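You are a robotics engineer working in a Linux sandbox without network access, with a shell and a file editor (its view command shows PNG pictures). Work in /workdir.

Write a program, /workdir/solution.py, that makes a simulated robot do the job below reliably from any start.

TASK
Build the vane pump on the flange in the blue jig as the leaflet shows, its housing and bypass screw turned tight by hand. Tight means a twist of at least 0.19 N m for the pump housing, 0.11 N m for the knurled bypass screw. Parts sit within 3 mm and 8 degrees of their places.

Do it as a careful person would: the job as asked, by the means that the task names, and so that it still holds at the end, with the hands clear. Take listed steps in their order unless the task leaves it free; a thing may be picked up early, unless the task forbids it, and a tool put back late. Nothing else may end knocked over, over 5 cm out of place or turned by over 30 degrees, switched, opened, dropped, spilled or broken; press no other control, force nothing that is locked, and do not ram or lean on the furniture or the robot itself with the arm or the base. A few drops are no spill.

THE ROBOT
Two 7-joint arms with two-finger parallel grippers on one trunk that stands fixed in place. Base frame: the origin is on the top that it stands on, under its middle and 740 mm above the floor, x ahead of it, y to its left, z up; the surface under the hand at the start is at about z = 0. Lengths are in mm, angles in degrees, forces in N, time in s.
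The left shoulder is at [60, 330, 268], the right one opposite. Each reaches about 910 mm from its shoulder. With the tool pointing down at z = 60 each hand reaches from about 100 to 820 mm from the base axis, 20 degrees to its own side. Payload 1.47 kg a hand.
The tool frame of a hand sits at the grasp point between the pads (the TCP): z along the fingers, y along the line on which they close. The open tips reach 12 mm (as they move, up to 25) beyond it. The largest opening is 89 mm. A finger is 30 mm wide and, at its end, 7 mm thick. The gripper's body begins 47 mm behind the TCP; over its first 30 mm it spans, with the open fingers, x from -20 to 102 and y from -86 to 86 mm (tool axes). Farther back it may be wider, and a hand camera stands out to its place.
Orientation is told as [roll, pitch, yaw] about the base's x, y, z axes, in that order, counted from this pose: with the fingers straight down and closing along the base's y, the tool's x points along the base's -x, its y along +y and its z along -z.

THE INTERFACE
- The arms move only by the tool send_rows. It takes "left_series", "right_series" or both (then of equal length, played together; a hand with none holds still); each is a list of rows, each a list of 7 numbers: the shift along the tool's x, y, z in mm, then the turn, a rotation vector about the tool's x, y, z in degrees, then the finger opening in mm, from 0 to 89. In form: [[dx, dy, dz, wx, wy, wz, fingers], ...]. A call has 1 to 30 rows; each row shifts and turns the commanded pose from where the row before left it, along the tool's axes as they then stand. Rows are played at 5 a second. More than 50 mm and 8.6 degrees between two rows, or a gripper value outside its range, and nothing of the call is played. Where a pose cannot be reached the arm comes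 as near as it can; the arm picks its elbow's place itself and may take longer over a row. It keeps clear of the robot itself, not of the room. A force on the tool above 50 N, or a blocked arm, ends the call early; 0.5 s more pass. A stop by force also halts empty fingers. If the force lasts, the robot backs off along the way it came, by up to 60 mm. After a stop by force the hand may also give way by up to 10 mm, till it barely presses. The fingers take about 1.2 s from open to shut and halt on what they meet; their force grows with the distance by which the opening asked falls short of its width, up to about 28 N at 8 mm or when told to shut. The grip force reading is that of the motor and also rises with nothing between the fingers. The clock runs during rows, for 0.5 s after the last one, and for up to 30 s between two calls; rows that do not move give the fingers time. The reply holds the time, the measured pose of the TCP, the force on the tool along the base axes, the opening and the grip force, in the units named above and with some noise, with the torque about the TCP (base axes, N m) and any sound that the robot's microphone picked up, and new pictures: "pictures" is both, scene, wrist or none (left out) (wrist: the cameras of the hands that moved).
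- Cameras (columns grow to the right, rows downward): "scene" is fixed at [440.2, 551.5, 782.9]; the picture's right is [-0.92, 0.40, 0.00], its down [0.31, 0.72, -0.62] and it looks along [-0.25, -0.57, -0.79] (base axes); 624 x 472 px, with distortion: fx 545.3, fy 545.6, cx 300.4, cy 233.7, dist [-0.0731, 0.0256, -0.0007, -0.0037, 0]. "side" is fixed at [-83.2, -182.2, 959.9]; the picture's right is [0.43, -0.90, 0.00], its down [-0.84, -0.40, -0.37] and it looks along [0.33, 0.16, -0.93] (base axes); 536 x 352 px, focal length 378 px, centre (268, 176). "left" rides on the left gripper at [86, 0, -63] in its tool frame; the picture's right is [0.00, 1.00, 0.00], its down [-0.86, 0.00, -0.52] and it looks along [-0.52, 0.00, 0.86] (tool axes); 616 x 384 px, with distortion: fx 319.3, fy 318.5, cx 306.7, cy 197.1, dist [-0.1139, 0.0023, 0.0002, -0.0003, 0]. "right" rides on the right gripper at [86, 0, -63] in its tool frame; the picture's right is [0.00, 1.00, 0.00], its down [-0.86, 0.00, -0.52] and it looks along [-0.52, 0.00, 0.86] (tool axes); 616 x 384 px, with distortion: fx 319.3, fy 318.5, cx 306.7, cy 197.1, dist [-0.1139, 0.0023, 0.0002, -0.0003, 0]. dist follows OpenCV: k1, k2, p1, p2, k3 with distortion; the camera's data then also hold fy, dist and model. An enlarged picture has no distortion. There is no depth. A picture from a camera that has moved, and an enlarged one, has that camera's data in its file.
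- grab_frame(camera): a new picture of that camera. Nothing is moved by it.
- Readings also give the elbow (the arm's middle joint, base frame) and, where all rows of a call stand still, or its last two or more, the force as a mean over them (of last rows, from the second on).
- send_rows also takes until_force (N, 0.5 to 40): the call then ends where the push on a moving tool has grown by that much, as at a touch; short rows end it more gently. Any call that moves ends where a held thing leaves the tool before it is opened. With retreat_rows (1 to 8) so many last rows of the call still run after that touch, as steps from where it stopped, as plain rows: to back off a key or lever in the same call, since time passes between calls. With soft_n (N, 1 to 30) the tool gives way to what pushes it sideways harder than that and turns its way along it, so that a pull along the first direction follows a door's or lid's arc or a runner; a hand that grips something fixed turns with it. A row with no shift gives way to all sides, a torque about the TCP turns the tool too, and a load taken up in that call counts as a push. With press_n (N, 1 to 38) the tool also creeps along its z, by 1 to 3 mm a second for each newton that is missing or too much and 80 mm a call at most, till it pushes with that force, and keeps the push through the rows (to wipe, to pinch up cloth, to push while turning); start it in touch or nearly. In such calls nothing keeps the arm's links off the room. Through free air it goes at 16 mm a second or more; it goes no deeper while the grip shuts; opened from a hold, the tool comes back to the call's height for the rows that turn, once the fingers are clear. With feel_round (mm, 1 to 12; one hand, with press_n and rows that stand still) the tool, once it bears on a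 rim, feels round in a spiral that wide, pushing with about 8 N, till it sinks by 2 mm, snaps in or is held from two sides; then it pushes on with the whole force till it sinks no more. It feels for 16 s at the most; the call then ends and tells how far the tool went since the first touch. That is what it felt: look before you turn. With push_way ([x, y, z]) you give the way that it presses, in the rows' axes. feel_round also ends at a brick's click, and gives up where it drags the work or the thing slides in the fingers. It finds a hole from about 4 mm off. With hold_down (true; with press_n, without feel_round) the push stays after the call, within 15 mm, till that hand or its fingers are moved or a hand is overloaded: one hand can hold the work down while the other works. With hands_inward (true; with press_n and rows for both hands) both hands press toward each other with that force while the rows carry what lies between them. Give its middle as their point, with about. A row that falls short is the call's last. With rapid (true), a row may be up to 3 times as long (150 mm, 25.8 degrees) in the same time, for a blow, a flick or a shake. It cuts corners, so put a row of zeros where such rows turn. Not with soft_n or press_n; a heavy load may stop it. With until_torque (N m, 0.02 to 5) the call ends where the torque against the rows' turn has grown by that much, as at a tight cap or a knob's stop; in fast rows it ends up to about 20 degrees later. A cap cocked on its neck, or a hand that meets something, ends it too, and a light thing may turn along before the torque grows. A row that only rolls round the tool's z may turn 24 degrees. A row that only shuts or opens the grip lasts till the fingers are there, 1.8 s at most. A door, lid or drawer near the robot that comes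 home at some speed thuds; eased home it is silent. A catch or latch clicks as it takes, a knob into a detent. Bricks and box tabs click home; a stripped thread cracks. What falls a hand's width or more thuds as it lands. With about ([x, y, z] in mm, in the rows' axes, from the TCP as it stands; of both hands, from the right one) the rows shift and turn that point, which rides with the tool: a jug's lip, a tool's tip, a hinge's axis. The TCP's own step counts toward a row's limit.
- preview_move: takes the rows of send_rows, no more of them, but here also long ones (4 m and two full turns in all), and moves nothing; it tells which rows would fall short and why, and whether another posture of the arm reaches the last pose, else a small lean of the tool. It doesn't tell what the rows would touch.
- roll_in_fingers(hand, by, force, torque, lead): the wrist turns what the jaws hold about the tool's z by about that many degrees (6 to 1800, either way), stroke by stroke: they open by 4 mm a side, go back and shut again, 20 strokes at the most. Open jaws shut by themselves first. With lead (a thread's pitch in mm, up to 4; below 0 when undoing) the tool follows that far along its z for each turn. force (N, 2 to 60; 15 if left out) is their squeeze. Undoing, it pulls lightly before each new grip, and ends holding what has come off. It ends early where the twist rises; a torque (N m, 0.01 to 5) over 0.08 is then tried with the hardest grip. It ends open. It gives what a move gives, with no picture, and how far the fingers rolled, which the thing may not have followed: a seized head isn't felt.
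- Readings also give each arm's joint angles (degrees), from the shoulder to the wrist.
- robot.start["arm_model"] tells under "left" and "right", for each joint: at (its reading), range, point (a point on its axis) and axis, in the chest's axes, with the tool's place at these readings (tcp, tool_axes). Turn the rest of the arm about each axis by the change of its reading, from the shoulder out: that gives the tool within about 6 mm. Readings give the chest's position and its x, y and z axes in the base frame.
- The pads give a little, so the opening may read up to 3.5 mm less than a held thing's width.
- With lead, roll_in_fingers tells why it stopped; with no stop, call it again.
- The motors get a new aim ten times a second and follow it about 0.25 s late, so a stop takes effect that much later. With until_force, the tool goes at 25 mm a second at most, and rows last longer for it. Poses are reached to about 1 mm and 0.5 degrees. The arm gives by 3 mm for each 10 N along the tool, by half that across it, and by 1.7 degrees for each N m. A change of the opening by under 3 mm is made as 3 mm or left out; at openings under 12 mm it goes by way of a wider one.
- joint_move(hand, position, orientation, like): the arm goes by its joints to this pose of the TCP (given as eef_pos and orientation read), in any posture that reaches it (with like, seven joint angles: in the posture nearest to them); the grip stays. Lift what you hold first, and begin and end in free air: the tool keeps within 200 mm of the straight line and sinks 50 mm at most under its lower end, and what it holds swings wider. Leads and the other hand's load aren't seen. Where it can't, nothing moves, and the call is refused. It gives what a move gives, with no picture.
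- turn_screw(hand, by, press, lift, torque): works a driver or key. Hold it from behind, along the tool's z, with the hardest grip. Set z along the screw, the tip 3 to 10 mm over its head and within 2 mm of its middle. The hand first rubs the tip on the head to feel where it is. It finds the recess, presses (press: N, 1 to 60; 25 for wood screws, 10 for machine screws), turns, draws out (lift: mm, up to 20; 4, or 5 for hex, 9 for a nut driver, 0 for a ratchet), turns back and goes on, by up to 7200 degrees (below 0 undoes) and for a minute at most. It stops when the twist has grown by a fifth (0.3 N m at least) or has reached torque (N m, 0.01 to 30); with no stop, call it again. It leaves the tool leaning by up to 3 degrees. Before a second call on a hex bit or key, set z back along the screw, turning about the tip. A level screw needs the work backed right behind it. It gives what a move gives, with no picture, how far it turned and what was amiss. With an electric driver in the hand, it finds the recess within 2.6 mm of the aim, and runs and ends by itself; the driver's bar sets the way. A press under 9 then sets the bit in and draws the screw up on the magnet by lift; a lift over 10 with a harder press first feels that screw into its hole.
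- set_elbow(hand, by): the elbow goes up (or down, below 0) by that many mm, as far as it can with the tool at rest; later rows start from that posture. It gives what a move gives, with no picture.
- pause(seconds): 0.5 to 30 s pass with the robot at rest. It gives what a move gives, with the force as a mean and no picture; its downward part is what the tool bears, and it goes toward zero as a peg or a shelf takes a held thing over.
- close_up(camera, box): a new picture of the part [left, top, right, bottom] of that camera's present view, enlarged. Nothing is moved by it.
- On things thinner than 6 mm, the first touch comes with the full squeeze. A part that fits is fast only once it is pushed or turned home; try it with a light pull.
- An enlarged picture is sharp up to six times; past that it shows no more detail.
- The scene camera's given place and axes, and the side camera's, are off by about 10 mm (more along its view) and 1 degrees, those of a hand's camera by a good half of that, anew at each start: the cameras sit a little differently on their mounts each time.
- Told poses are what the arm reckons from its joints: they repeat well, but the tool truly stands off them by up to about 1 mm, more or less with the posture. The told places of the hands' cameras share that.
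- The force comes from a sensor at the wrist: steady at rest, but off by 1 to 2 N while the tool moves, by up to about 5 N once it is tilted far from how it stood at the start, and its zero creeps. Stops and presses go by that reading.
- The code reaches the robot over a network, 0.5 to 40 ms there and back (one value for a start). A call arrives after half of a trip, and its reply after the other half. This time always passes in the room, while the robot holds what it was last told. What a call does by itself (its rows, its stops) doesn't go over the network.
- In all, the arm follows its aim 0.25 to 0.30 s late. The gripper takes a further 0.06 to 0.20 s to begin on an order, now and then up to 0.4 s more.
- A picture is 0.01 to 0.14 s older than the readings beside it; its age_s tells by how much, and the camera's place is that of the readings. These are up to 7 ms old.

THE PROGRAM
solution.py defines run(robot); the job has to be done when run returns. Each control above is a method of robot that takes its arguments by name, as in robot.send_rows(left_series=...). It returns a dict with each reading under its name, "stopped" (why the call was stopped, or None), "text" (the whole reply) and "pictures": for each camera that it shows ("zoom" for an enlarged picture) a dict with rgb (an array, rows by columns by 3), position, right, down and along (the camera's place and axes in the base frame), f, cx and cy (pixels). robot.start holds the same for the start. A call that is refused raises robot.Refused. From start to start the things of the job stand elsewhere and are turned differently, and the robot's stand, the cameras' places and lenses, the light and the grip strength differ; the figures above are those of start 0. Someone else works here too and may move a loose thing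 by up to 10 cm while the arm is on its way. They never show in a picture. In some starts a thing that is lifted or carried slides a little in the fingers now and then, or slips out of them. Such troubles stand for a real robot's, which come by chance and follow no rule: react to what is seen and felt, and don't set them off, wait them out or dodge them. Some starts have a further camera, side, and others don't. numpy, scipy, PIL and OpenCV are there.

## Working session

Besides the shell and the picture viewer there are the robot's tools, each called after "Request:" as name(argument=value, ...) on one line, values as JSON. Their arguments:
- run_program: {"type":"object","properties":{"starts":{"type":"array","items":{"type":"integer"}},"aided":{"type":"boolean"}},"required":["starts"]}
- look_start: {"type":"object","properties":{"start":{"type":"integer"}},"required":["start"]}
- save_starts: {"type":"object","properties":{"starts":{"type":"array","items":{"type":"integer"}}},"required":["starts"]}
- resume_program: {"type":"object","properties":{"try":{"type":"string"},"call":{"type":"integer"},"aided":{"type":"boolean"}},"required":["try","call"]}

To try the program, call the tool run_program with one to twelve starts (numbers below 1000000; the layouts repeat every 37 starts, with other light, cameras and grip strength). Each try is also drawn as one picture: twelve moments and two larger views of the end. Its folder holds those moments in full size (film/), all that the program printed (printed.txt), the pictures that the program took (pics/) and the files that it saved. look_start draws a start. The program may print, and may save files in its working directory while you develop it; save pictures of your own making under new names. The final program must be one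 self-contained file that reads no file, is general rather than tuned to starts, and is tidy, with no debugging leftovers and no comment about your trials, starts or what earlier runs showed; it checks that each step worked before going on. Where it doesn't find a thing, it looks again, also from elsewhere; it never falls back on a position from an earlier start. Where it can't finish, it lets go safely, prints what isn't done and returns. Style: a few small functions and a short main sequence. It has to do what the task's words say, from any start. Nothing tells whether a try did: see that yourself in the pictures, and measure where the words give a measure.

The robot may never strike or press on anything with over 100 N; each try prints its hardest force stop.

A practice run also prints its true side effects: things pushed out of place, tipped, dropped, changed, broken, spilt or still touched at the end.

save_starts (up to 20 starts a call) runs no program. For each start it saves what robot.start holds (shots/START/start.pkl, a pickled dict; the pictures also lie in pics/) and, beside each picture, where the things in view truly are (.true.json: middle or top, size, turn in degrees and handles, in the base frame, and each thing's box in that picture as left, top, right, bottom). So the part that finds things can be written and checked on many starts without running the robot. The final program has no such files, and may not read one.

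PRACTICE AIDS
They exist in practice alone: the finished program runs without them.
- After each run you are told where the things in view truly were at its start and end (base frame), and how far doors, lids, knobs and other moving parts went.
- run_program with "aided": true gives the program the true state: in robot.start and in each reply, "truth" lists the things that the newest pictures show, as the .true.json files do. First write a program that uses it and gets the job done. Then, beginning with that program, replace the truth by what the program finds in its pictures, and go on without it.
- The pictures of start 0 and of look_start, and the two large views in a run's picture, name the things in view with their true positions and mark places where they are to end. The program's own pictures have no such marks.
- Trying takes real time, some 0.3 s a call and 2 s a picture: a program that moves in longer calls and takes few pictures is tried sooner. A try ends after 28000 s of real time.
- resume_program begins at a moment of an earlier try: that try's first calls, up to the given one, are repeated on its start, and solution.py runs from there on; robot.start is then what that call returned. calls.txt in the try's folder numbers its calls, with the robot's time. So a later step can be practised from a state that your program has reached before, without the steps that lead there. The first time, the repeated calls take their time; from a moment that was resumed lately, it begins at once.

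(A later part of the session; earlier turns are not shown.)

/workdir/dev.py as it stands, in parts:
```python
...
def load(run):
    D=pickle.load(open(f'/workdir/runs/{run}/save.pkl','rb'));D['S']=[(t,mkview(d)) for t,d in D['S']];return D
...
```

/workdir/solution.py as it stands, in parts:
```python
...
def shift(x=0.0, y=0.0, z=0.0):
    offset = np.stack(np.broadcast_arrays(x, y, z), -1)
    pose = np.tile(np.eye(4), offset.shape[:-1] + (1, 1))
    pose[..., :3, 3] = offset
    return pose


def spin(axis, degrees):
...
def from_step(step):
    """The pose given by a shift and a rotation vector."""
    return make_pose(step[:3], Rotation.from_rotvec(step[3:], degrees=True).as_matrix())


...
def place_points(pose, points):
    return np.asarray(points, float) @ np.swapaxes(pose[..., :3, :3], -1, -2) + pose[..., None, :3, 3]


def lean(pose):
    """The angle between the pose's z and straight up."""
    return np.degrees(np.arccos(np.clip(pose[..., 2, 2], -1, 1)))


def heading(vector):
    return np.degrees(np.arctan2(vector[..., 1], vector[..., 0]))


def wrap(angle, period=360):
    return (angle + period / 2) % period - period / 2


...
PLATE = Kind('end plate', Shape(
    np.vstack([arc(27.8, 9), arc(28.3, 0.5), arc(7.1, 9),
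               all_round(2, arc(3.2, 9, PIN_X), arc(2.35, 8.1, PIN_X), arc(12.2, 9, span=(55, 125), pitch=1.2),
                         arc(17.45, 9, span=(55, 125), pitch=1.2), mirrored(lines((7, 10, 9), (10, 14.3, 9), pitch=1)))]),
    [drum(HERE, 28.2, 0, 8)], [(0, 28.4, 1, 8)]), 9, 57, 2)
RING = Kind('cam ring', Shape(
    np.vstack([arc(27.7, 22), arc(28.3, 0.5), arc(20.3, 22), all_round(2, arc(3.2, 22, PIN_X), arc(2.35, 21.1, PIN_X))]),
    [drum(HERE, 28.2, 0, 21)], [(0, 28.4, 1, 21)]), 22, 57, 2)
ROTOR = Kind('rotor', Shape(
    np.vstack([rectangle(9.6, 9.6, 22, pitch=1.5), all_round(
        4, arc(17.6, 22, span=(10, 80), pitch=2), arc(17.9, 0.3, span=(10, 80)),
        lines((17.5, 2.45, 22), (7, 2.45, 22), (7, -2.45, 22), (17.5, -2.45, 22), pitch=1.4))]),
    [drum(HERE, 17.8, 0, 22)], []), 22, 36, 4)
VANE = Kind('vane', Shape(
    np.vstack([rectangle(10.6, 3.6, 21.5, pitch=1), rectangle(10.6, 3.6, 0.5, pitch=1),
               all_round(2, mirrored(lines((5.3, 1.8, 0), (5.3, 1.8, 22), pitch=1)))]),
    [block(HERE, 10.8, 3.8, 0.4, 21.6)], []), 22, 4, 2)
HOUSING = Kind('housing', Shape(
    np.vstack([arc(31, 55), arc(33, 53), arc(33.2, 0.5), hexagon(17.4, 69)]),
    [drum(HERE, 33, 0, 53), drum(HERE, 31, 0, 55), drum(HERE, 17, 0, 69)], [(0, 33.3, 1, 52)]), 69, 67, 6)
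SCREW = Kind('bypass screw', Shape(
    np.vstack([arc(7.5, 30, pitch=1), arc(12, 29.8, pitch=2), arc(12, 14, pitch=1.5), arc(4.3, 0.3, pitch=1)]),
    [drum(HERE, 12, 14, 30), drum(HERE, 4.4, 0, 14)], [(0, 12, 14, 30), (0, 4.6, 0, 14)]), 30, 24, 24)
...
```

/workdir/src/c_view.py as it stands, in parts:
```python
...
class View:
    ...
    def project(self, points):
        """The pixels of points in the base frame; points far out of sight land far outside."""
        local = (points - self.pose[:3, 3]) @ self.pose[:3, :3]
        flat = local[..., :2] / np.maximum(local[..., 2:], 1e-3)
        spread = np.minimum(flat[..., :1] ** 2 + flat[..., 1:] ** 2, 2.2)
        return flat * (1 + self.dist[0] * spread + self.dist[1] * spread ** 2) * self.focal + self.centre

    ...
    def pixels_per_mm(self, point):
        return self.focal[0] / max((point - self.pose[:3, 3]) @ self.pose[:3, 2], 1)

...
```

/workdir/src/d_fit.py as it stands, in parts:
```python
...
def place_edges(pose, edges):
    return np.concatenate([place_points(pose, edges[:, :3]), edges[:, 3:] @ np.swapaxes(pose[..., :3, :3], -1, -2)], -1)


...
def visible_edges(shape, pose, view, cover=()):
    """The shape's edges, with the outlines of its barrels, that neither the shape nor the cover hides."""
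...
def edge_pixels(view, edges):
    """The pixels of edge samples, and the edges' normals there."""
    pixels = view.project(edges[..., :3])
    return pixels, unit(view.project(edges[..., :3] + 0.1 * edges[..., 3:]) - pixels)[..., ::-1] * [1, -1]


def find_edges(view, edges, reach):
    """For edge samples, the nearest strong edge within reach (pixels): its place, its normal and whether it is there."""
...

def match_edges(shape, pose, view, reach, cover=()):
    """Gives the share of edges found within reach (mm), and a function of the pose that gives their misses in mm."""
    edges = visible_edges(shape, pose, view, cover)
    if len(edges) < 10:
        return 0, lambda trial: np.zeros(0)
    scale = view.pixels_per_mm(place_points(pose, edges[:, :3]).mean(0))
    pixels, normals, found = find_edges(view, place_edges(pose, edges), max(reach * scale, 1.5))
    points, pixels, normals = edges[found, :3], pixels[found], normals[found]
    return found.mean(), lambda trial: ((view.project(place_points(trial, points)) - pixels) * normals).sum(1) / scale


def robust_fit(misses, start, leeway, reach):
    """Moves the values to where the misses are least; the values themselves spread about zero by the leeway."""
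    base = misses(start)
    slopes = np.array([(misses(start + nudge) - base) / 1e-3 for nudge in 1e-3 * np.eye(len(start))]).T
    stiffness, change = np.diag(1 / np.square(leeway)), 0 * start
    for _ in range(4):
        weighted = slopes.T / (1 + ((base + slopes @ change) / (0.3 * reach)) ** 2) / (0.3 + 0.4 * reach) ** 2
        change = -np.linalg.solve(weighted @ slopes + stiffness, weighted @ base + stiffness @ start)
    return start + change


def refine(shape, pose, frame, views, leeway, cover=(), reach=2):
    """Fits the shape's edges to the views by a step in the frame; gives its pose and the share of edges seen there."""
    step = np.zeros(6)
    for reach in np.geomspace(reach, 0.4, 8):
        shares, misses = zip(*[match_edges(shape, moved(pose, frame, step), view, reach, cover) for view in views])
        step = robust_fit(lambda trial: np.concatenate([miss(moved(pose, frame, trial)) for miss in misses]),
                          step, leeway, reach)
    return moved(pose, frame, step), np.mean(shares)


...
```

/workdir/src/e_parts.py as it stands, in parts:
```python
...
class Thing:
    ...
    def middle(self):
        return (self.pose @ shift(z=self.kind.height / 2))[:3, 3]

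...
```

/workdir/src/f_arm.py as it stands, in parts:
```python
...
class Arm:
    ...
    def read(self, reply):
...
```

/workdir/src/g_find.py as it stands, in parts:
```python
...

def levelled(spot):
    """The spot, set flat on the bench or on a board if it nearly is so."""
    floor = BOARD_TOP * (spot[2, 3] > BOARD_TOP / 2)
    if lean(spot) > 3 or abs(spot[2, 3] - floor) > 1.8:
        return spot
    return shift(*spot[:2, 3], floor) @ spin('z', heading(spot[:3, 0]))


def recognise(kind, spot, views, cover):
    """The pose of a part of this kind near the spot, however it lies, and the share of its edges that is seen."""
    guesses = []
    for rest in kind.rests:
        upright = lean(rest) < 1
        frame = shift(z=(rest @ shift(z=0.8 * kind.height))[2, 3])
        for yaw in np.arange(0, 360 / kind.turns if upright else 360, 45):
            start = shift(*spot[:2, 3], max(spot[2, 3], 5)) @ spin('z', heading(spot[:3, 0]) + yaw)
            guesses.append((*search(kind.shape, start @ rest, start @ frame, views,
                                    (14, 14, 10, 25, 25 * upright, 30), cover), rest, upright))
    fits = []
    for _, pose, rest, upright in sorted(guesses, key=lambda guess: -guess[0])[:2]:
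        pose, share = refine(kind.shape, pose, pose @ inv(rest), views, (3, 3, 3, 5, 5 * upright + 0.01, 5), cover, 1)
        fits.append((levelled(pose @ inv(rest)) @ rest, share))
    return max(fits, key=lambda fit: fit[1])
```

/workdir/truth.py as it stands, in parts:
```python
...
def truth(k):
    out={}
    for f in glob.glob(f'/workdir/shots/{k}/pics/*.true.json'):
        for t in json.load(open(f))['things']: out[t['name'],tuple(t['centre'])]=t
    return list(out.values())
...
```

```bash
cd /workdir && cat dev.py head_t.py truth.py t2.py mont.py show.py; ls runs | tail -40; cat tail_screw.py
```

```text
import glob,pickle,sys,time
for f in sorted(glob.glob('/workdir/src/*.py')): exec(compile(open(f).read(),f,'exec'))
from mont import mont
from scipy.optimize import least_squares
np.set_printoptions(precision=2,suppress=True,linewidth=170)
def mkview(d):
    v=View.__new__(View);v.__dict__.update(d);v.tones=np.log(v.rgb.astype(np.float32)+30);v.dist=(0,0) if v.dist is None else v.dist;v.field=edge_field(cv2.pyrDown(v.tones));return v
def load(run):
    D=pickle.load(open(f'/workdir/runs/{run}/save.pkl','rb'));D['S']=[(t,mkview(d)) for t,d in D['S']];return D
def bgr(v): return v.rgb[...,::-1].copy()
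def ortho(v,pose,half,res,z=0):
    a=np.arange(-half,half+1e-6,res);X,Y=np.meshgrid(a,-a)
    return v.sample(v.rgb,place_points(pose,np.c_[X.ravel(),Y.ravel(),0*X.ravel()+z]).reshape(*X.shape,3))[...,::-1].copy()
def draw(v,shape,pose,im=None,cover=(),col=(0,0,255),k=1):
    if im is None: im=cv2.resize(bgr(v),None,fx=k,fy=k,interpolation=cv2.INTER_CUBIC)
    e=place_edges(pose,visible_edges(shape,pose,v,cover))
    for p in (v.project(e[:,:3])+.5)*k-.5: cv2.circle(im,tuple((p*16).round().astype(int)),10,col,-1,cv2.LINE_AA,4)
    return im
def bundle(model,par,obs,reaches,prior=(.5,.1),fix=(),sig=1.5):
    """obs: list of [view,pose]; each view gets its own small pose step."""
    names=[k for k in par if k not in fix];x0=np.array([par[k] for k in names],float);x=x0.copy();steps=np.zeros((len(obs),6))
    mk=lambda x:model(**{**par,**dict(zip(names,x))})
    w0=1/np.repeat(prior,3)
    for reach in reaches:
        sh=mk(x);dP=[(mk(x+1e-6*np.eye(len(x))[i]).edges[:,:3]-sh.edges[:,:3])/1e-6 for i in range(len(x))]
        n=len(x)+6*len(obs);H=np.zeros((n,n));g=np.zeros(n);R=[]
        for j,(v,pose) in enumerate(obs):
            T=pose@from_step(steps[j]);e=visible_edges(sh._replace(barrels=[]),T,v)
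            idx=[np.argmin(abs(sh.edges-a).sum(1)) for a in e]
            s=v.pixels_per_mm(T[:3,3]);pix,nr,f=find_edges(v,place_edges(T,e),max(reach*s,1.5))
            F=lambda T,P:(((v.project(place_points(T,P))-pix)*nr).sum(1)/s)[f]
            P=e[:,:3];r=F(T,P);J=np.zeros((len(r),n))
            for i in range(len(x)): J[:,i]=(F(T,P+1e-3*dP[i][idx])-r)/1e-3
            for i in range(6): J[:,len(x)+6*j+i]=(F(pose@from_step(steps[j]+1e-3*np.eye(6)[i]),P)-r)/1e-3
            w=1/(1+(r/(reach*.25))**2)/.3**2;H+=J.T@(J*w[:,None]);g+=J.T@(w*r);R+=list(r)
        pw=np.r_[np.ones(len(x))/sig**2,np.tile(w0**2,len(obs))];H+=np.diag(pw);g+=pw*np.r_[x-x0,steps.ravel()]
        d=-np.linalg.solve(H,g);x+=d[:len(x)];steps+=d[len(x):].reshape(-1,6)
    print('med res',np.median(np.abs(R)).round(3),{k:round(float(a),2) for k,a in zip(names,x)})
    return mk(x),[p@from_step(s) for (v,p),s in zip(obs,steps)],steps
def consensus(obs,edge_at,A,B,solids=None):
    """mean edge strength over views for edge_at(a,b), linear in a,b"""
    e0=edge_at(A.mean(),B.mean());da=(edge_at(A.mean()+1e-6,B.mean())-e0)/1e-6;db=(edge_at(A.mean(),B.mean()+1e-6)-e0)/1e-6
    E=e0+(A-A.mean())[None,:,None,None]*da+(B-B.mean())[:,None,None,None]*db;out=0
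    for v,T in obs:
        gx=ndimage.gaussian_filter(v.tones,(.7,.7,0),order=(0,1,0));gy=ndimage.gaussian_filter(v.tones,(.7,.7,0),order=(1,0,0))
        pix,nr=edge_pixels(v,place_edges(T,E.reshape(-1,6)));m=pix.reshape(len(B),-1,2).astype(np.float32);nr=nr.reshape(len(B),-1,2)
        g=norm(cv2.remap(gx,m,None,1)*nr[...,:1]+cv2.remap(gy,m,None,1)*nr[...,1:],axis=2)
        out=out+np.sqrt(g).reshape(E.shape[:3]).mean(2)
    return out/len(obs)
def cmap(M,A,B,k=3,name='',top=8):
    pk=(M==ndimage.maximum_filter(M,5));i=np.argwhere(pk);i=i[np.argsort(-M[pk])][:top]
    print(name,[(round(float(A[b]),2),round(float(B[a]),2),round(float(M[a,b]),2)) for a,b in i])
    im=cv2.applyColorMap(cv2.resize((255*(M-M.min())/np.ptp(M)).astype(np.uint8)[::-1],None,fx=k,fy=k),cv2.COLORMAP_INFERNO);return im
class FakeRobot:
    class Refused(Exception): pass
    def __init__(s,k): s.start=pickle.load(open(f'/workdir/shots/{k}/start.pkl','rb'))

import pickle
class Bench:
    def solids(s): return FIXED_SOLIDS+[block(shift(400)@spin('y',30)@shift(150),300,1000,-100,310),block(shift(250),600,1200,0,35),drum(shift(250,30),34,0,103),block(shift(1200),1000,3000,0,2000)]
S=[]
def keep(tag,v): S.append((tag,{k:a for k,a in v.__dict__.items() if k!='tones'}));pickle.dump(dict(S=S),open("save.pkl","wb"))
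def begin(robot):
    np.set_printoptions(precision=2,suppress=True,linewidth=170)
    b=Bench();robot.start['pictures']={s:robot.grab_frame(camera=s)['pictures'][s] for s in SIDES}
    L=Arm(robot,'left',b);A=Arm(robot,'right',b);L.other=A;A.other=L
    L.camera_error=from_step(np.array([-1.17,0.21,4.24,-0.39,0.38,0.48]));A.camera_error=from_step(np.array([-4.75,-2.74,0.61,-0.24,0.13,-0.07]))
    return L,A
def tr(A,name):
    r=A.robot.grab_frame(camera=A.side);print([(t['centre'],t['yaw'],t['tilt'],t['foot_top_z']) for t in r['truth'] if name in t['name']])
def show(A,st=None): print(A.pose[:3,3],round(heading(-A.pose[:3,0]),1),A.force,A.moment,A.width,A.joints[6],st and st[:90])
import json,glob
def truth(k):
    out={}
    for f in glob.glob(f'/workdir/shots/{k}/pics/*.true.json'):
        for t in json.load(open(f))['things']: out[t['name'],tuple(t['centre'])]=t
    return list(out.values())
if __name__=='__main__':
  for k in range(37):
    ab={'carbon end plate':'P','slotted rotor':'Ro','cam ring':'Ri','pump housing':'H','knurled bypass screw':'S'}
    print(k,' '.join(f"{ab[t['name']]}{int(t['centre'][0])},{int(t['centre'][1])}"+(f"/{t['tilt']}" if t['tilt'] not in(0,90) else '') for t in truth(k) if t['name'] in ab))
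from dev import *
from truth import truth
CAL=pickle.load(open('/tmp/cal.pkl','rb'));ims=[]
for run in (0,18,27):
    V=[];b=Bench()
    for t,v in load(f'007_start{run}')['S']:
        if t[0]=='survey':
            v.pose=v.told@CAL[run,t[1]]@shift(z=-3.8);tool=v.told@inv(CAMERA_MOUNT);v.arms=[block(tool@shift(0,s*52),32,16,-50,14) for s in (1,-1)];V.append(v)
    b.things.append(Thing(JIG,shift(*{0:[250,30],18:[300,-220],27:[250,130]}[run])@spin('z',-90)))
    for t in load(f'007_start{run}')['truth'].values() if isinstance(load(f'007_start{run}')['truth'],dict) else load(f'007_start{run}')['truth']:
        for K in (LEAFLET,PLATE,RING,ROTOR,HOUSING,BOARD):
            if t['name'].endswith(K.name) and (K is not BOARD or t['centre'][2]>10): b.things.append(Thing(RACK if K is BOARD else K,shift(*t['centre'][:2],0 if K.width>100 else t['centre'][2]-K.height/2)@spin('z',t['yaw']+90)))
    for K in (SCREW,VANE):
        t0=time.time();o=scan(V,b.cover(),K);tt=[t['centre'] for t in truth(run) if t['name'].endswith(K.name)]
        print(run,K.name,round(time.time()-t0,1),' '.join(f"{'*' if any(np.hypot(c[0]-p[0,3],c[1]-p[1,3])<12 for c in tt) else ''}{m:.2f}@{p[0,3]:.0f},{p[1,3]:.0f}" for m,p in o[:8]))
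    p,f,t=plan_view(V,b.cover(),16,1.5);iso=ndimage.gaussian_filter(abs(f),6)-abs(ndimage.gaussian_filter(f,6))
    ims+=[np.clip(np.exp(t[...,[2,1,0]]*[1,0,1]+t[...,1:2]+[5.1,5.2,4.9])-30,0,255).astype(np.uint8),cv2.applyColorMap(np.uint8(np.clip(iso*600,0,255)),cv2.COLORMAP_INFERNO)]
mont(ims[:4],'pics/m25.png',4,330)
import sys,cv2,numpy as np
def mont(files,out,cols=3,w=None,labels=True):
    ims=[cv2.imread(f) if isinstance(f,str) else f for f in files]
    if w: ims=[cv2.resize(i,(w,int(i.shape[0]*w/i.shape[1])),interpolation=cv2.INTER_AREA if w<i.shape[1] else cv2.INTER_CUBIC) for i in ims]
    H=max(i.shape[0] for i in ims);W=max(i.shape[1] for i in ims)
    rows=(len(ims)+cols-1)//cols
    M=np.zeros((rows*H,cols*W,3),np.uint8)
    for k,i in enumerate(ims):
        r,c=divmod(k,cols);M[r*H:r*H+i.shape[0],c*W:c*W+i.shape[1]]=i
        if labels and isinstance(files[k],str): cv2.putText(M,files[k][-32:],(c*W+2,r*H+12),0,0.4,(0,255,255),1)
    cv2.imwrite(out,M)
if __name__=='__main__':
    mont(sys.argv[4:],sys.argv[1],int(sys.argv[2]),int(sys.argv[3]) or None)
from dev import *
run=sys.argv[1];D=load(run);ims=[]
sel=eval(sys.argv[2])
for i,((tag,name,T,cover),v) in enumerate(D['S']):
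    if i not in sel: continue
    K=[k for k in (JIG,PLATE,RING,ROTOR,VANE,HOUSING,SCREW) if k.name==name][0]
    im=draw(v,K.shape,T,cover=[Solid(*c) for c in cover]) if len(sys.argv)<6 else bgr(v)
    im=im[:,100:-100].copy();cv2.putText(im,f'{i} {tag} {name}',(2,16),0,.6,(0,255,255),1);ims.append(im)
mont(ims,sys.argv[3],4,int(sys.argv[4]))
003_start0
004_start0
005_start0
006_start0
007_start0
007_start18
007_start27
008_start2
009_start0
010_start0
011_start0
012_start0
013_start0
014_start0
015_start0
016_start0
017_start0
018_start0
019_start0
020_start0
021_start0
022_start29
022_start34
def fingers(A):
    return [block(A.pose@shift(0,s*(A.width/2+7)),32,15,-50,tip_reach(A.width)+.5) for s in(1,-1)]
def look(A,K,T,rad,tag,cover=(),lee=(3,3),at=None):
    v=A.close_up((T@shift(z=K.height*.6))[:3,3] if at is None else at,rad);T2,sh=refine(K.shape,T,[v],lee,cover=cover);keep((tag,K.name,T2,[tuple(c) for c in cover]),v);print(tag,K.name,step_between(T,T2),round(sh,2));return T2
def run(robot):
    L,A=begin(robot);J=shift(249.5,30.5)@spin('z',-90)
    T=shift(277,-256,20)@spin('z',-39)@spin('x',90)@shift(z=-15)
    best=[]
    for az in (90,-90):
      for tilt in (40,-40,60,-60):
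        g=shift(z=22)@spin('z',az)@FINGERS_DOWN@spin('y',tilt)
        G=T@g
        if G[2,2]>0: continue
        up=np.sign(G[2,0]);th=np.radians(90-abs(tilt))
        off=max(15-(10-3.5*np.cos(th))/np.sin(th),0)
        g=g@shift(up*off,0,3.5-25.4);G=T@g
        gap=gap_to_solids(place_balls(G,hand_balls(36)),[block(shift(),2000,2000,0,8)])
        e=A.posture_for([shift(z=90)@G,G@shift(z=-50),G])[1]
        seat=max([J@shift(PORT_X,0,PORT_TOP)@spin('z',a) for a in (90,-90)],key=lambda s:-(s@g)[:3,2]@J[:3,0])
        e2=A.posture_for([shift(z=90)@seat@g,seat@g])[1]
        print(az,tilt,up,off,gap,e,e2)
        if gap>1: best.append((min(e,e2),g,seat))
    e,g,seat=max(best,key=lambda b:b[0]);A.set_opening(38)
    A.travel(shift(z=90)@T@g,T@g@shift(z=-50),T@g);A.move(T@g@shift(z=-50))
    T=look(A,SCREW,T,28,'pick',lee=(3,.03,3,.3,5,.01))
    show(A,A.move(T@g,until_force=6));A.set_opening(14);show(A);tr(A,'screw')
    look(A,SCREW,A.pose@inv(g),28,'held',fingers(A),(1,2))
    A.move(shift(z=90)@A.aim);tr(A,'screw')
    look(A,SCREW,A.pose@inv(g),28,'held',fingers(A),(1,2))
    A.travel(shift(z=90)@seat@g,seat@g);A.move(shift(z=25)@seat@g);tr(A,'screw')
    J2=look(A,JIG,J,45,'jig',fingers(A)+place_solids(J@shift(z=33),HOUSING.shape.solids)+place_solids(A.pose@inv(g),SCREW.shape.solids),(2,2,.03,.1,.1,.5),seat[:3,3])
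    seat=J2@inv(J)@seat;A.move(shift(z=3)@seat@g);tr(A,'screw');print(seat[:3,3])
    for z in np.arange(1,-11,-1.5):
        st=A.move(shift(z=z)@seat@g,speed=5);show(A,st);print('    ',z,(A.pose@inv(g))[2,3]-PORT_TOP)
        if A.force[2]>6 or st: break
    tr(A,'screw');look(A,SCREW,A.pose@inv(g),35,'down',fingers(A),(1,2))
    A.set_opening(36);tr(A,'screw');A.move(A.aim@shift(z=-50));tr(A,'screw')
    look(A,SCREW,seat@shift(z=-4),30,'after',(),(1,1,4,2,2,.1))
```

View /workdir/start0/pics/000_scene.png

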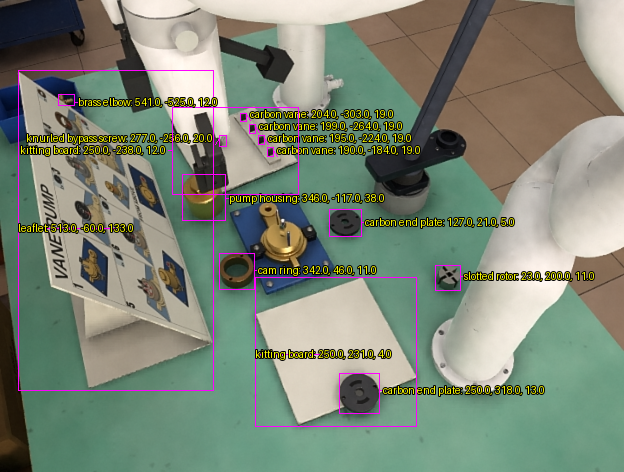

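```bash
cd /workdir && python truth.py && python - <<'E'
from truth import truth
import collections
for t in truth(0): print(t)
E
```

```text
0 P250,318 Ro23,200 Ri342,46 P127,21 H346,-117/7 S277,-256
1 P415,135 Ro166,-46 Ri179,191 P301,55/12 H423,-313/12 S316,-507
2 P426,534/12 Ro214,236 Ri293,543 P415,383 H413,11 S443,-67
3 P364,254 Ro123,181 Ri205,11 P421,3 H390,-116/12 S500,-161
4 P411,337 Ro211,146 Ri64,183 P416,114/10 H334,-308 S214,-363
5 P426,231 Ro268,214 Ri202,256 P380,442 H382,-116/8 S402,-209
6 P395,286/12 Ro268,358 Ri270,160 P392,65 H303,-144 S221,-374
7 P501,297 Ro139,-119 Ri95,152 P428,34 H389,-160 S348,-255
8 P287,437/10 Ro247,236 Ri141,203 P326,216/11 H325,-129 S329,-348
9 P339,166 Ro124,14 Ri295,301 P429,-52 H425,-218 S488,-367
10 P414,165 Ro126,-54 Ri93,127 P439,-81 H371,-322 S468,-389
11 P102,16 Ro215,362 Ri136,209 P119,-103 H425,-208/9 S257,-423
12 P282,227 Ro367,11 Ri308,338/9 P40,184 H291,-257 S231,-317
13 P373,303 Ro419,-124 Ri268,289 P97,-47 H356,-236/9 S221,-418
14 P401,235/14 Ro178,106 Ri239,292/11 P412,-3 H414,-136/7 S356,-249
15 P108,11 Ro334,-44 Ri192,379 P270,111 H297,-165 S195,-411
16 P326,370/14 Ro260,467 Ri163,67 P410,192 H421,-84/8 S163,-267
17 P222,287 Ro153,-49 Ri103,189 P434,11 H409,-194/11 S470,-369
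18 P396,-186 Ro200,-108/21 Ri366,155 P98,23 H324,-517/9 S212,-530
19 P403,505 Ro400,77 Ri299,321 P414,156 H315,-18/9 S321,-147
20 P440,345 Ro403,33 Ri162,145 P166,463 H254,-128 S385,-278
21 P21,213 Ro154,241 Ri144,46 P396,337 H365,-74/9 S361,-193
22 P349,269/9 Ro138,38 Ri202,519 P93,132 H278,-73/12 S202,-157
23 P172,130 Ro92,109 Ri397,401 P372,283 H274,-112 S212,-272
24 P470,225 Ro358,342 Ri136,191 P177,-70 H350,-246 S202,-418
25 P293,257 Ro180,363 Ri166,123 P443,113 H349,-94/8 S451,-136
26 P183,97 Ro125,16 Ri258,460 P118,219 H255,-117 S235,-354
27 P147,508 Ro-19,222 Ri136,192 P378,101 H361,-84/8 S369,-181
28 P233,222/10 Ro401,164 Ri146,105 P68,215 H331,-154 S418,-195
29 P404,-204 Ro409,159 Ri259,86 P127,-38 H324,-325 S367,-438
30 P305,468 Ro263,195 Ri228,293 P384,247 H443,-200 S306,-215
31 P226,11 Ro118,-187 Ri210,257 P402,17 H348,-382/9 S379,-518
32 P377,226 Ro198,166 Ri376,351 P328,85/10 H283,-213 S316,-289
33 P438,22 Ro421,251 Ri138,199 P154,-64 H364,-197 S270,-311
34 P389,462 Ro138,82 Ri433,103 P278,325 H419,-118 S257,-170
35 P402,312/9 Ro219,-59 Ri197,56 P404,-83 H285,-167 S365,-228
36 P313,308 Ro415,20 Ri152,-92 H353,-222 S246,-385
{'name': 'carbon end plate', 'centre': [250.0, 318.0, 13.0], 'size': [57.0, 57.0, 9.0], 'yaw': 176.0, 'tilt': 0, 'foot_top_z': [8.0, 17.0], 'box': [448, -46, 504, 13]}
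{'name': 'slotted rotor', 'centre': [23.0, 200.0, 11.0], 'size': [36.0, 36.0, 22.0], 'yaw': 97.0, 'tilt': 0, 'foot_top_z': [0.0, 22.0]}
{'name': 'cam ring', 'centre': [342.0, 46.0, 11.0], 'size': [57.0, 57.0, 22.0], 'yaw': 49.0, 'tilt': 0, 'foot_top_z': [0.0, 22.0], 'box': [222, 34, 273, 84]}
{'name': 'carbon vane', 'centre': [190.0, -184.0, 19.0], 'size': [11.0, 4.0, 22.0], 'yaw': 7.0, 'tilt': 0, 'foot_top_z': [8.0, 30.0]}
{'name': 'carbon vane', 'centre': [195.0, -224.0, 19.0], 'size': [11.0, 4.0, 22.0], 'yaw': 7.0, 'tilt': 0, 'foot_top_z': [8.0, 30.0]}
{'name': 'carbon vane', 'centre': [199.0, -264.0, 19.0], 'size': [11.0, 4.0, 22.0], 'yaw': 7.0, 'tilt': 0, 'foot_top_z': [8.0, 30.0], 'box': [5, -25, 16, -16]}
{'name': 'carbon vane', 'centre': [204.0, -303.0, 19.0], 'size': [11.0, 4.0, 22.0], 'yaw': 7.0, 'tilt': 0, 'foot_top_z': [8.0, 30.0], 'box': [-11, -16, 1, -1]}
{'name': 'carbon end plate', 'centre': [127.0, 21.0, 5.0], 'size': [57.0, 57.0, 9.0], 'yaw': -1.0, 'tilt': 0, 'foot_top_z': [0.0, 9.0]}
{'name': 'pump housing', 'centre': [346.0, -117.0, 38.0], 'size': [67.0, 67.0, 69.0], 'yaw': -59.0, 'tilt': 7, 'foot_top_z': [-1.0, 78.0], 'box': [77, 36, 151, 106]}
{'name': 'knurled bypass screw', 'centre': [277.0, -256.0, 20.0], 'size': [25.0, 24.0, 30.0], 'yaw': -39.0, 'tilt': 90, 'foot_top_z': [8.0, 32.0], 'box': [1, 10, 33, 43]}
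{'name': 'leaflet', 'centre': [513.0, -60.0, 133.0], 'size': [420.0, 193.0, 265.0], 'yaw': -91.0, 'tilt': 0, 'foot_top_z': [0.0, 265.0], 'box': [-38, 115, 345, 365]}
{'name': 'kitting board', 'centre': [250.0, -238.0, 12.0], 'size': [190.0, 190.0, 23.0], 'yaw': -83.0, 'tilt': 0, 'foot_top_z': [0.0, 23.0], 'box': [-45, -59, 124, 100]}
{'name': 'brass elbow', 'centre': [541.0, -476.0, 12.0], 'size': [32.0, 31.0, 16.0], 'yaw': -83.0, 'tilt': 0, 'foot_top_z': [4.0, 20.0], 'box': [-30, 192, -24, 200]}
{'name': 'kitting board', 'centre': [250.0, 231.0, 4.0], 'size': [190.0, 190.0, 8.0], 'yaw': -92.0, 'tilt': 0, 'foot_top_z': [0.0, 8.0], 'box': [317, -74, 502, 69]}
{'name': 'brass elbow', 'centre': [590.0, -476.0, 12.0], 'size': [32.0, 31.0, 16.0], 'yaw': 167.0, 'tilt': 0, 'foot_top_z': [4.0, 20.0]}
{'name': 'brass elbow', 'centre': [541.0, -525.0, 12.0], 'size': [32.0, 31.0, 16.0], 'yaw': 178.0, 'tilt': 0, 'foot_top_z': [4.0, 20.0], 'box': [-41, 190, -27, 208]}
```

```bash
cd /workdir && cat m_all.py | head -40; cat t1.py | head -50; python - <<'E'
from dev import *
D=load('022_start29')
for t,v in D['S'][:22]: print(t if isinstance(t,str) else (t['name'],t['centre'],t['yaw'],t['tilt']),v.size,v.focal,v.pose[:3,3],v.pose[:3,2])
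E
```

```text
from dev import *
import m_jig
def plate(R,z,Rb,hx,hr,hr2,hz2,cr,k1,k2,ka):
    k=[arc(k1,z,span=(90-ka,90+ka),pitch=2.1),arc(k2,z,span=(90-ka,90+ka),pitch=2.1)]+[place_edges(spin('z',90+s*ka),lines((k1,0,z),(k2,0,z),pitch=1.2)) for s in(1,-1)]
    return Shape(np.vstack([arc(R,z),arc(Rb,.3),arc(cr,z),all_round(2,arc(hr,z,hx),arc(hr2,hz2,hx),*k)]),[drum(HERE,28.2,0,7.5)],[])
def ring(R,z,Rb,hx,hr,hr2,hz2,cr,cr2,cz2):
    return Shape(np.vstack([arc(R,z),arc(Rb,.3),arc(cr,z),all_round(2,arc(hr,z,hx),arc(hr2,hz2,hx))]),[drum(HERE,28.2,0,20.5)],[])
def rotor(R,z,Rb,sw,si,q):
    return Shape(np.vstack([rectangle(2*q,2*q,z,pitch=1.5),all_round(4,arc(R,z,span=(10,80),pitch=1.9),arc(Rb,.3,span=(10,80)),lines((17.5,sw,z),(si,sw,z),(si,-sw,z),(17.5,-sw,z),pitch=1.4))]),[drum(HERE,17.8,0,21.5)],[])
def housing(R,z,R2,z2,Rb,h,hz):
    return Shape(np.vstack([arc(R,z),arc(R2,z2),arc(Rb,.5),hexagon(h,hz)]),[drum(shift(),32.8,0,52.5),drum(shift(),31,0,54.5),drum(shift(),16.5,0,68)],[])
def screw(c,cz,R,z1,z2,r):
    return Shape(place_edges(shift(z=12.2)@spin('x',90)@shift(z=-15),np.vstack([arc(c,cz,pitch=1),arc(R,z1,pitch=2),arc(R,z2,pitch=2),arc(r,.2,pitch=1)])),place_solids(shift(z=12.2)@spin('x',90)@shift(z=-15),[drum(HERE,12,14.3,29.7),drum(HERE,4.2,.3,14)]),[])
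jp={k:v*1.02 if k in 'r1 r2 r3 bx br L W pinx cy1 cy2'.split() else v for k,v in m_jig.par.items()};jp.update(r2=39.8,z2=25,r3=38.8,z3=26.3,bx=71.7,L=183.7,W=123,pz=11,hr=6.5,hr2=5.45,sz=82.5,cz=30)
M={'jig':(m_jig.model,jp,80),'plate':(plate,dict(R=28.2,z=9,Rb=28.6,hx=24.2,hr=3.3,hr2=2.4,hz2=8.1,cr=7.2,k1=12.4,k2=17.7,ka=35),9),'ring':(ring,dict(R=28.2,z=22,Rb=28.6,hx=24.2,hr=3.3,hr2=2.4,hz2=21.1,cr=20.6,cr2=20,cz2=21),22),'rotor':(rotor,dict(R=17.9,z=22,Rb=18.2,sw=2.5,si=7.1,q=4.9),22),'housing':(housing,dict(R=31.6,z=55,R2=33.5,z2=53,Rb=33.5,h=17.7,hz=69),69),'screw':(screw,dict(c=7.7,cz=30.4,R=12.2,z1=30,z2=14,r=4.3),24)}
obs=[];poses={};cams={}
for run in (29,34):
    cams[run]=np.zeros(6)
    for t,v in load(f'022_start{run}')['S']:
        n=[k for k in M if t['name'].endswith(k)][0];key=(run,n,tuple(t['centre']));z=t['centre'][2]-M[n][2]/2
        poses.setdefault(key,shift(*t['centre'][:2],8*(z>4))@spin('z',t['yaw']));obs.append((key,v))
for key in poses:
    if key[1]=='jig': poses[key]=shift(300,{29:-120,34:80}[key[0]])@spin('z',-90)
names=[(n,k) for n in M for k in M[n][1]];x0=np.array([M[n][1][k] for n,k in names],float);keys=list(poses);runs=list(cams)
o1=len(x0);o2=o1+6*len(runs);o3=o2+6*len(keys);N=o3+6*len(obs);x=np.zeros(N)
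sig=np.r_[np.full(o1,1.),np.tile([6,6,6,1,1,1],len(runs)),np.tile([3,3,.4,.05,.05,3],len(keys)),np.tile([.25]*3+[.03]*3,len(obs))]
mk=lambda n,x:M[n][0](**{k:a for (m,k),a in zip(names,x0+x[:o1]) if m==n})
for reach in (8,8,6,5,4,3,2,2,1.5,1,1,.7,.7,.5,.5,.4,.4):
    H=np.zeros((N,N));g=np.zeros(N);R=[];SH={n:mk(n,x) for n in M}
    dP={i:(mk(n,x+1e-7*np.eye(N)[i]).edges[:,:3]-SH[n].edges[:,:3])/1e-7 for i,(n,k) in enumerate(names)}
    for j,(key,v) in enumerate(obs):
        n=key[1];ix=np.r_[o1+6*runs.index(key[0])+np.arange(6),o2+6*keys.index(key)+np.arange(6),o3+6*j+np.arange(6)]
        def setp(y): v.pose=v.told@from_step(y[:6]);return poses[key]@from_step(y[6:12])@from_step(y[12:])
        T=setp(x[ix]);e=visible_edges(SH[n],T,v)
        if len(e)<10: continue
        idx=[np.argmin(abs(SH[n].edges-a).sum(1)) for a in e];s=v.pixels_per_mm(T[:3,3]);pix,nr,f=find_edges(v,place_edges(T,e),max(reach*s,1.5));P=e[:,:3]
        def F(y,P): T=setp(y);return (((v.project(place_points(T,P))-pix)*nr).sum(1)/s)[f]
        r=F(x[ix],P);mi=[i for i in dP if names[i][0]==n] if reach<2 else []
        J=np.array([(F(x[ix]+d,P)-r)/1e-3 for d in 1e-3*np.eye(18)]+[(F(x[ix],P+1e-3*dP[i][idx])-r)/1e-3 for i in mi]).T;setp(x[ix]);v.T=T;ix=np.r_[ix,mi].astype(int)
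        w=1/(1+(r/(reach*.25))**2)/.5**2;H[np.ix_(ix,ix)]+=J.T@(J*w[:,None]);g[ix]+=J.T@(w*r);R+=list(r)
from dev import *
exec(open('tail_mech.py').read())
robot=FakeRobot(0);b=Bench();L=Arm(robot,'left',b);R=Arm(robot,'right',b);L.other=R;R.other=L
for A in (L,R):
  A.other.joints=np.array([-60,-20,0,110,0,80,-90.]);A.other.pose=link_frames(A.other.side,A.other.joints)[6]
  for c in ((23,200,34),(127,21,24),(342,46,28)):
    out=[]
    for y in range(7,360,45):
        G=shift(*c)@spin('z',y)@FINGERS_DOWN
        out.append((y,round(float(A.posture_for([shift(z=120)@G,G])[1]),1)))
    print(A.side,c,out)Traceback (most recent call last):
  File "<stdin>", line 3, in <module>
KeyError: 'tilt'
```

```bash
cd /workdir && python - <<'E'
from dev import *
D=load('022_start29')
for t,v in D['S'][:22]: print(t['name'],t['centre'],t['yaw'],t.get('tilt'),v.size,v.focal[0].round(),v.pose[:3,3],v.pose[:3,2])
print(len(D['S']))
E
```

```text
jig [301.0, -161.0, 40] -90 None [616 385] 642.0 [ 213.7 -162.2  187.3] [ 0.52  0.   -0.86]
jig [301.0, -161.0, 40] -90 None [616 385] 505.0 [ 161.7 -161.4  273.1] [ 0.52  0.   -0.85]
jig [301.0, -161.0, 40] -90 None [616 385] 642.0 [ 301.3 -281.8  161.9] [ 0.    0.71 -0.7 ]
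jig [301.0, -161.0, 40] -90 None [616 385] 502.0 [ 301.7 -352.7  232.3] [ 0.    0.71 -0.7 ]
jig [301.0, -161.0, 40] -90 None [616 385] 642.0 [ 388.6 -160.9  188.1] [-0.51 -0.   -0.86]
jig [301.0, -161.0, 40] -90 None [616 385] 505.0 [ 440.1 -162.3  273.6] [-0.52  0.   -0.86]
jig [301.0, -161.0, 40] -90 None [616 385] 642.0 [300.2 -41.5 162. ] [ 0.01 -0.71 -0.71]
jig [301.0, -161.0, 40] -90 None [616 385] 505.0 [301.   29.7 233.1] [ 0.01 -0.71 -0.71]
jig [301.0, -161.0, 40] -90 None [616 385] 642.0 [ 301.2 -161.6  211.3] [ 0. -0. -1.]
jig [301.0, -161.0, 40] -90 None [616 385] 505.0 [ 300.6 -161.8  311.7] [ 0.01  0.   -1.  ]
carbon end plate [404.0, -204.0, 5.0] 46.0 0 [616 385] 1040.0 [ 303.6 -205.6  173.7] [ 0.52  0.   -0.86]
carbon end plate [404.0, -204.0, 5.0] 46.0 0 [616 385] 1438.0 [ 264.7 -204.5  237.9] [ 0.52  0.   -0.85]
carbon end plate [404.0, -204.0, 5.0] 46.0 0 [616 385] 1096.0 [ 404.1 -349.5  151. ] [-0.    0.71 -0.71]
carbon end plate [404.0, -204.0, 5.0] 46.0 0 [616 385] 1438.0 [ 404.5 -396.3  197.7] [-0.    0.71 -0.71]
carbon end plate [404.0, -204.0, 5.0] 46.0 0 [616 385] 1039.0 [ 504.9 -204.   173.3] [-0.52 -0.   -0.86]
carbon end plate [404.0, -204.0, 5.0] 46.0 0 [616 385] 1438.0 [ 543.7 -204.4  237.9] [-0.52  0.   -0.85]
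carbon end plate [404.0, -204.0, 5.0] 46.0 0 [616 385] 1087.0 [403.6 -59.3 151.1] [ 0.   -0.71 -0.7 ]
carbon end plate [404.0, -204.0, 5.0] 46.0 0 [616 385] 1438.0 [404.7 -13.4 197.8] [ 0.   -0.71 -0.7 ]
carbon end plate [404.0, -204.0, 5.0] 46.0 0 [616 385] 1087.0 [ 404.5 -205.1  211.1] [ 0.  0. -1.]
carbon end plate [404.0, -204.0, 5.0] 46.0 0 [616 385] 1438.0 [ 403.7 -204.8  276.8] [ 0.01  0.   -1.  ]
slotted rotor [409.0, 159.0, 11.0] -34.0 0 [616 385] 1219.0 [311.2 158.4 174.5] [ 0.52 -0.   -0.86]
slotted rotor [409.0, 159.0, 11.0] -34.0 0 [616 385] 1722.0 [269.9 157.8 244. ] [ 0.52  0.   -0.85]
67
```

```bash
cd /workdir && cat > t4.py <<'E'
from dev import *
ERR={29:[-.79,-.81,-12.3,.02,.25,0],34:[-5.16,-1.02,-5.93,-.18,.34,.38]}
KINDS=(PLATE,RING,ROTOR,HOUSING,SCREW)
rng=np.random.default_rng(1)
for run in (29,34):
    G={}
    for t,v in load(f'022_start{run}')['S']:
        v.pose=v.told@from_step(np.array(ERR[run]));v.arms=[]
        G.setdefault((t['name'],tuple(t['centre']),t['yaw']),[]).append(v)
    for (name,c,yaw),V in G.items():
        if name=='jig': continue
        K=[k for k in KINDS if name.endswith(k.name)][0]
        for pair in ((0,2),(4,6)):
            if max(pair)>=len(V): continue
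            spot=shift(*(np.array(c[:2])+rng.uniform(-7,7,2)),0)@spin('z',rng.uniform(0,360))
            t0=time.time();pose,share=recognise(K,spot,[V[i] for i in pair],[])
            others=[round(float(recognise(k,spot,[V[i] for i in pair],[])[1]),2) for k in KINDS+(VANE,) if k is not K] if pair[0]==0 and run==29 else ''
            print(run,K.name,pair,Thing(K,pose).middle()-c,round(lean(pose),1),round(wrap(heading(pose[:3,0])-yaw,360/K.turns),1),round(share,2),round(time.time()-t0,1),others)
E
python t4.py
```

```text
29 end plate (0, 2) [ 0.81 -0.01 -0.5 ] 0.0 0.5 0.98 7.2 [0.62, 0.64, 0.59, 0.76, 0.73]
29 end plate (4, 6) [ 0.46 -0.41 -0.5 ] 0.0 0.5 0.9 1.0 
29 rotor (0, 2) [-0.08 -0.34  0.  ] 0.0 1.8 0.93 7.1 [0.56, 0.5, 0.44, 0.72, 0.76]
29 rotor (4, 6) [ 0.26 -0.62  0.  ] 0.0 0.6 0.98 0.6 
29 cam ring (0, 2) [ 0.42 -0.45  0.2 ] 0.0 0.1 0.9 6.9 [0.58, 0.72, 0.41, 0.65, 0.67]
29 cam ring (4, 6) [ 0.07 -0.9   0.2 ] 0.0 0.2 0.85 0.9 
29 end plate (0, 2) [ 0.21 -0.85 -0.5 ] 0.0 -0.4 0.96 7.3 [0.7, 0.67, 0.61, 0.71, 0.78]
29 end plate (4, 6) [ 0.43 -1.02 -0.5 ] 0.0 -0.4 0.97 1.1 
29 housing (0, 2) [ 0.83 -0.41  0.6 ] 0.0 0.1 0.95 7.0 [0.52, 0.54, 0.56, 0.68, 0.72]
29 housing (4, 6) [ 0.99 -0.61  0.6 ] 0.0 0.3 0.88 0.7 
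29 bypass screw (0, 2) [ 0.48 -0.45  0.2 ] 90.0 0.1 0.94 7.2 [0.61, 0.6, 0.65, 0.62, 0.92]
29 bypass screw (4, 6) [  6.04 -11.26   6.07] 113.8 -1.2 0.74 1.7 
34 rotor (0, 2) [ 0.1  -0.42  0.  ] 0.0 1.1 0.97 0.5 
34 rotor (4, 6) [ 0.02 -0.58  0.  ] 0.0 -0.3 0.97 0.5 
34 cam ring (0, 2) [ 0.68 -0.18  0.2 ] 0.0 -0.4 0.89 0.8 
34 cam ring (4, 6) [ 0.22 -0.49  0.2 ] 0.0 -0.1 0.89 0.8 
34 end plate (0, 2) [-1.38 -1.06 -0.5 ] 0.0 0.3 0.66 1.0 
34 housing (0, 2) [ 0.08 -0.63  0.6 ] 0.0 0.4 0.9 0.7 
34 housing (4, 6) [-0.02 -0.9   0.6 ] 0.0 0.4 0.94 0.7 
34 bypass screw (0, 2) [  6.34   2.46 -12.27] 116.1 0.3 0.67 1.9 
34 bypass screw (4, 6) [ 0.02 -0.42  0.2 ] 90.0 0.1 0.99 1.8 
```

```bash
cd /workdir && python - <<'E'
import re
s=open('src/d_fit.py').read()
a=s.index('def match_edges');b=s.index('def robust_fit')
s=s[:a]+'''def match_edges(shape, pose, view, reach, cover=()):
    """Finds the shape's edges within reach (mm); gives a function of the pose that tells their misses in mm."""
    edges = visible_edges(shape, pose, view, cover)
    if len(edges) < 10:
        return lambda trial: np.zeros(0)
    scale = view.pixels_per_mm(place_points(pose, edges[:, :3]).mean(0))
    pixels, normals, found = find_edges(view, place_edges(pose, edges), max(reach * scale, 1.5))
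    points, pixels, normals = edges[found, :3], pixels[found], normals[found]
    return lambda trial: ((view.project(place_points(trial, points)) - pixels) * normals).sum(1) / scale


'''+s[b:]
a=s.index('def refine')
s=s[:a]+'''def refine(shape, pose, frame, views, leeway, cover=(), reach=1):
    """Fits the shape's edges to the views by a step in the frame."""
    step = np.zeros(6)
    for reach in np.geomspace(reach, 0.4, 6):
        misses = [match_edges(shape, moved(pose, frame, step), view, reach, cover) for view in views]
        step = robust_fit(lambda trial: np.concatenate([miss(moved(pose, frame, trial)) for miss in misses]),
                          step, leeway, reach)
    return moved(pose, frame, step)


def agreement(view, edges, blur):
    """How well each set of edge samples agrees with the view's edges, these blurred by so many mm."""
    sigma = blur * view.pixels_per_mm(edges[0, 0, :3]) / 2
    field = cv2.GaussianBlur(np.dstack([view.field.real, view.field.imag]), None, sigma)
    pixels, normals = edge_pixels(view, edges)
    seen = cv2.remap(field, np.float32(pixels / 2), None, cv2.INTER_LINEAR)
    return ((seen @ [1, 1j]) * (normals @ [1, -1j]) ** 2).real.mean(1)


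def likeness(shape, pose, views, cover=()):
    """Near 1 where the views show the shape at this pose, near 0 where they show something else."""
    sights = [(view, visible_edges(shape, pose, view, cover)) for view in views]
    total = sum(len(edges) * agreement(view, place_edges(pose[None], edges), 0.1)[0] for view, edges in sights if len(edges))
    return total / (sum(len(edges) for _, edges in sights) + 5)


def search(shape, pose, frame, views, spread, cover=()):
    """Looks for the shape within a spread of steps in the frame; gives its likeness and its pose."""
    sights = [(view, visible_edges(shape, pose, view, cover)) for view in views]
    sights = [(view, edges[::len(edges) // 120 + 1]) for view, edges in sights if len(edges) > 10]
    if not sights:
        return 0, pose
    random, spread = np.random.default_rng(0), np.array(spread, float)
    steps = random.triangular(-1, 0, 1, (int(np.clip(np.prod(1 + spread / np.repeat([2, 10], 3)), 200, 2000)), 6)) * spread
    for blur in np.geomspace(np.clip(spread[:3].max() / 4, 0.8, 2.5), 0.4, 6):
        scores = np.mean([agreement(view, place_edges(moved(pose, frame, steps), edges), blur)
                          for view, edges in sights], 0)
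        best = steps[np.argsort(-scores)[:20]]
        nudges = random.normal(size=(200, 6)) * np.minimum(spread / 3, blur * np.repeat([0.5, 2], 3))
        steps = np.vstack([best, np.clip(best.repeat(10, 0) + nudges, -spread, spread)])
    pose = refine(shape, moved(pose, frame, best[0]), frame @ from_step(best[0]), views, spread / 3 + 0.01, cover)
    return likeness(shape, pose, views, cover), pose
'''
open('src/d_fit.py','w').write(s)
s=open('src/g_find.py').read()
a=s.index('def levelled')
s=s[:a]+'''def recognise(kind, spot, views, cover):
    """Looks for a part near the spot, flat on the bench, on a board or aslant; gives its likeness and its pose."""
    fits = []
    for rest in kind.rests:
        upright = lean(rest) < 1
        frame = shift(z=(rest @ shift(z=0.8 * kind.height))[2, 3])
        for yaw in np.arange(0, 360 / kind.turns if upright else 360, 45):
            for floor, rise, slant in ((0, 0, 0), (BOARD_TOP, 0, 0), (max(spot[2, 3], 5), 8, 25)):
                start = shift(*spot[:2, 3], floor) @ spin('z', heading(spot[:3, 0]) + yaw)
                score, pose = search(kind.shape, start @ rest, start @ frame, views,
                                     (14, 14, rise, slant, slant * upright, 30), cover)
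                fits.append((score - slant / 400, pose))
    return max(fits, key=lambda fit: fit[0])
'''
open('src/g_find.py','w').write(s)
s=open('t4.py').read().replace('pose,share=recognise','share,pose=recognise').replace('[])[1]),2)','[])[0]),2)')
open('t4.py','w').write(s)
E
python t4.py
```

```text
29 end plate (0, 2) [ 0.81 -0.01  0.65] 0.0 0.5 0.71 13.2 [0.19, 0.13, 0.14, 0.17, 0.24]
29 end plate (4, 6) [ 0.63 -0.26  0.79] 0.3 0.4 0.62 1.7 
29 rotor (0, 2) [ 0.09 -0.28  0.98] 1.2 1.8 0.56 12.5 [0.1, 0.08, 0.06, 0.22, 0.3]
29 rotor (4, 6) [ 0.21 -0.48  0.  ] 0.0 0.4 0.63 0.6 
29 cam ring (0, 2) [ 0.44 -0.48  1.25] 0.2 0.1 0.62 12.1 [0.22, 0.17, 0.13, 0.23, 0.19]
29 cam ring (4, 6) [-0.29 -1.04  0.2 ] 0.0 0.3 0.6 1.7 
29 end plate (0, 2) [ 0.2  -0.87  0.28] 0.3 -0.4 0.68 12.2 [0.21, 0.12, 0.1, 0.2, 0.21]
29 end plate (4, 6) [ 0.42 -1.03  0.76] 0.3 -0.4 0.69 1.5 
29 housing (0, 2) [ 0.85 -0.52  1.63] 0.2 0.3 0.7 12.2 [0.17, 0.16, 0.15, 0.29, 0.26]
29 housing (4, 6) [ 0.9  -0.7   1.92] 0.2 0.4 0.61 1.0 
29 bypass screw (0, 2) [ 0.49 -0.41  1.42] 89.8 0.1 0.49 12.5 [0.09, 0.07, 0.08, 0.07, 0.3]
29 bypass screw (4, 6) [ 0.05 -0.38  0.2 ] 90.0 0.2 0.3 3.7 
34 rotor (0, 2) [0.65 0.09 0.  ] 0.0 -0.3 0.65 0.7 
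34 rotor (4, 6) [ 0.2  -0.58  0.  ] 0.0 -0.3 0.74 0.6 
34 cam ring (0, 2) [ 0.53 -0.24  1.58] 0.8 -0.4 0.67 1.7 
34 cam ring (4, 6) [ 0.34 -0.46  1.41] 0.7 -0.1 0.63 1.6 
34 end plate (0, 2) [-1.04 -1.04 -0.5 ] 0.0 0.2 0.45 1.7 
34 housing (0, 2) [ 0.07 -0.73  1.6 ] 0.2 0.4 0.69 1.2 
34 housing (4, 6) [ 0.   -0.92  1.54] 0.0 0.4 0.7 1.2 
34 bypass screw (0, 2) [-0.01 -0.66  0.2 ] 90.0 -0.0 0.31 3.6 
34 bypass screw (4, 6) [ 0.02 -0.48  1.94] 89.7 0.1 0.41 3.6 
```

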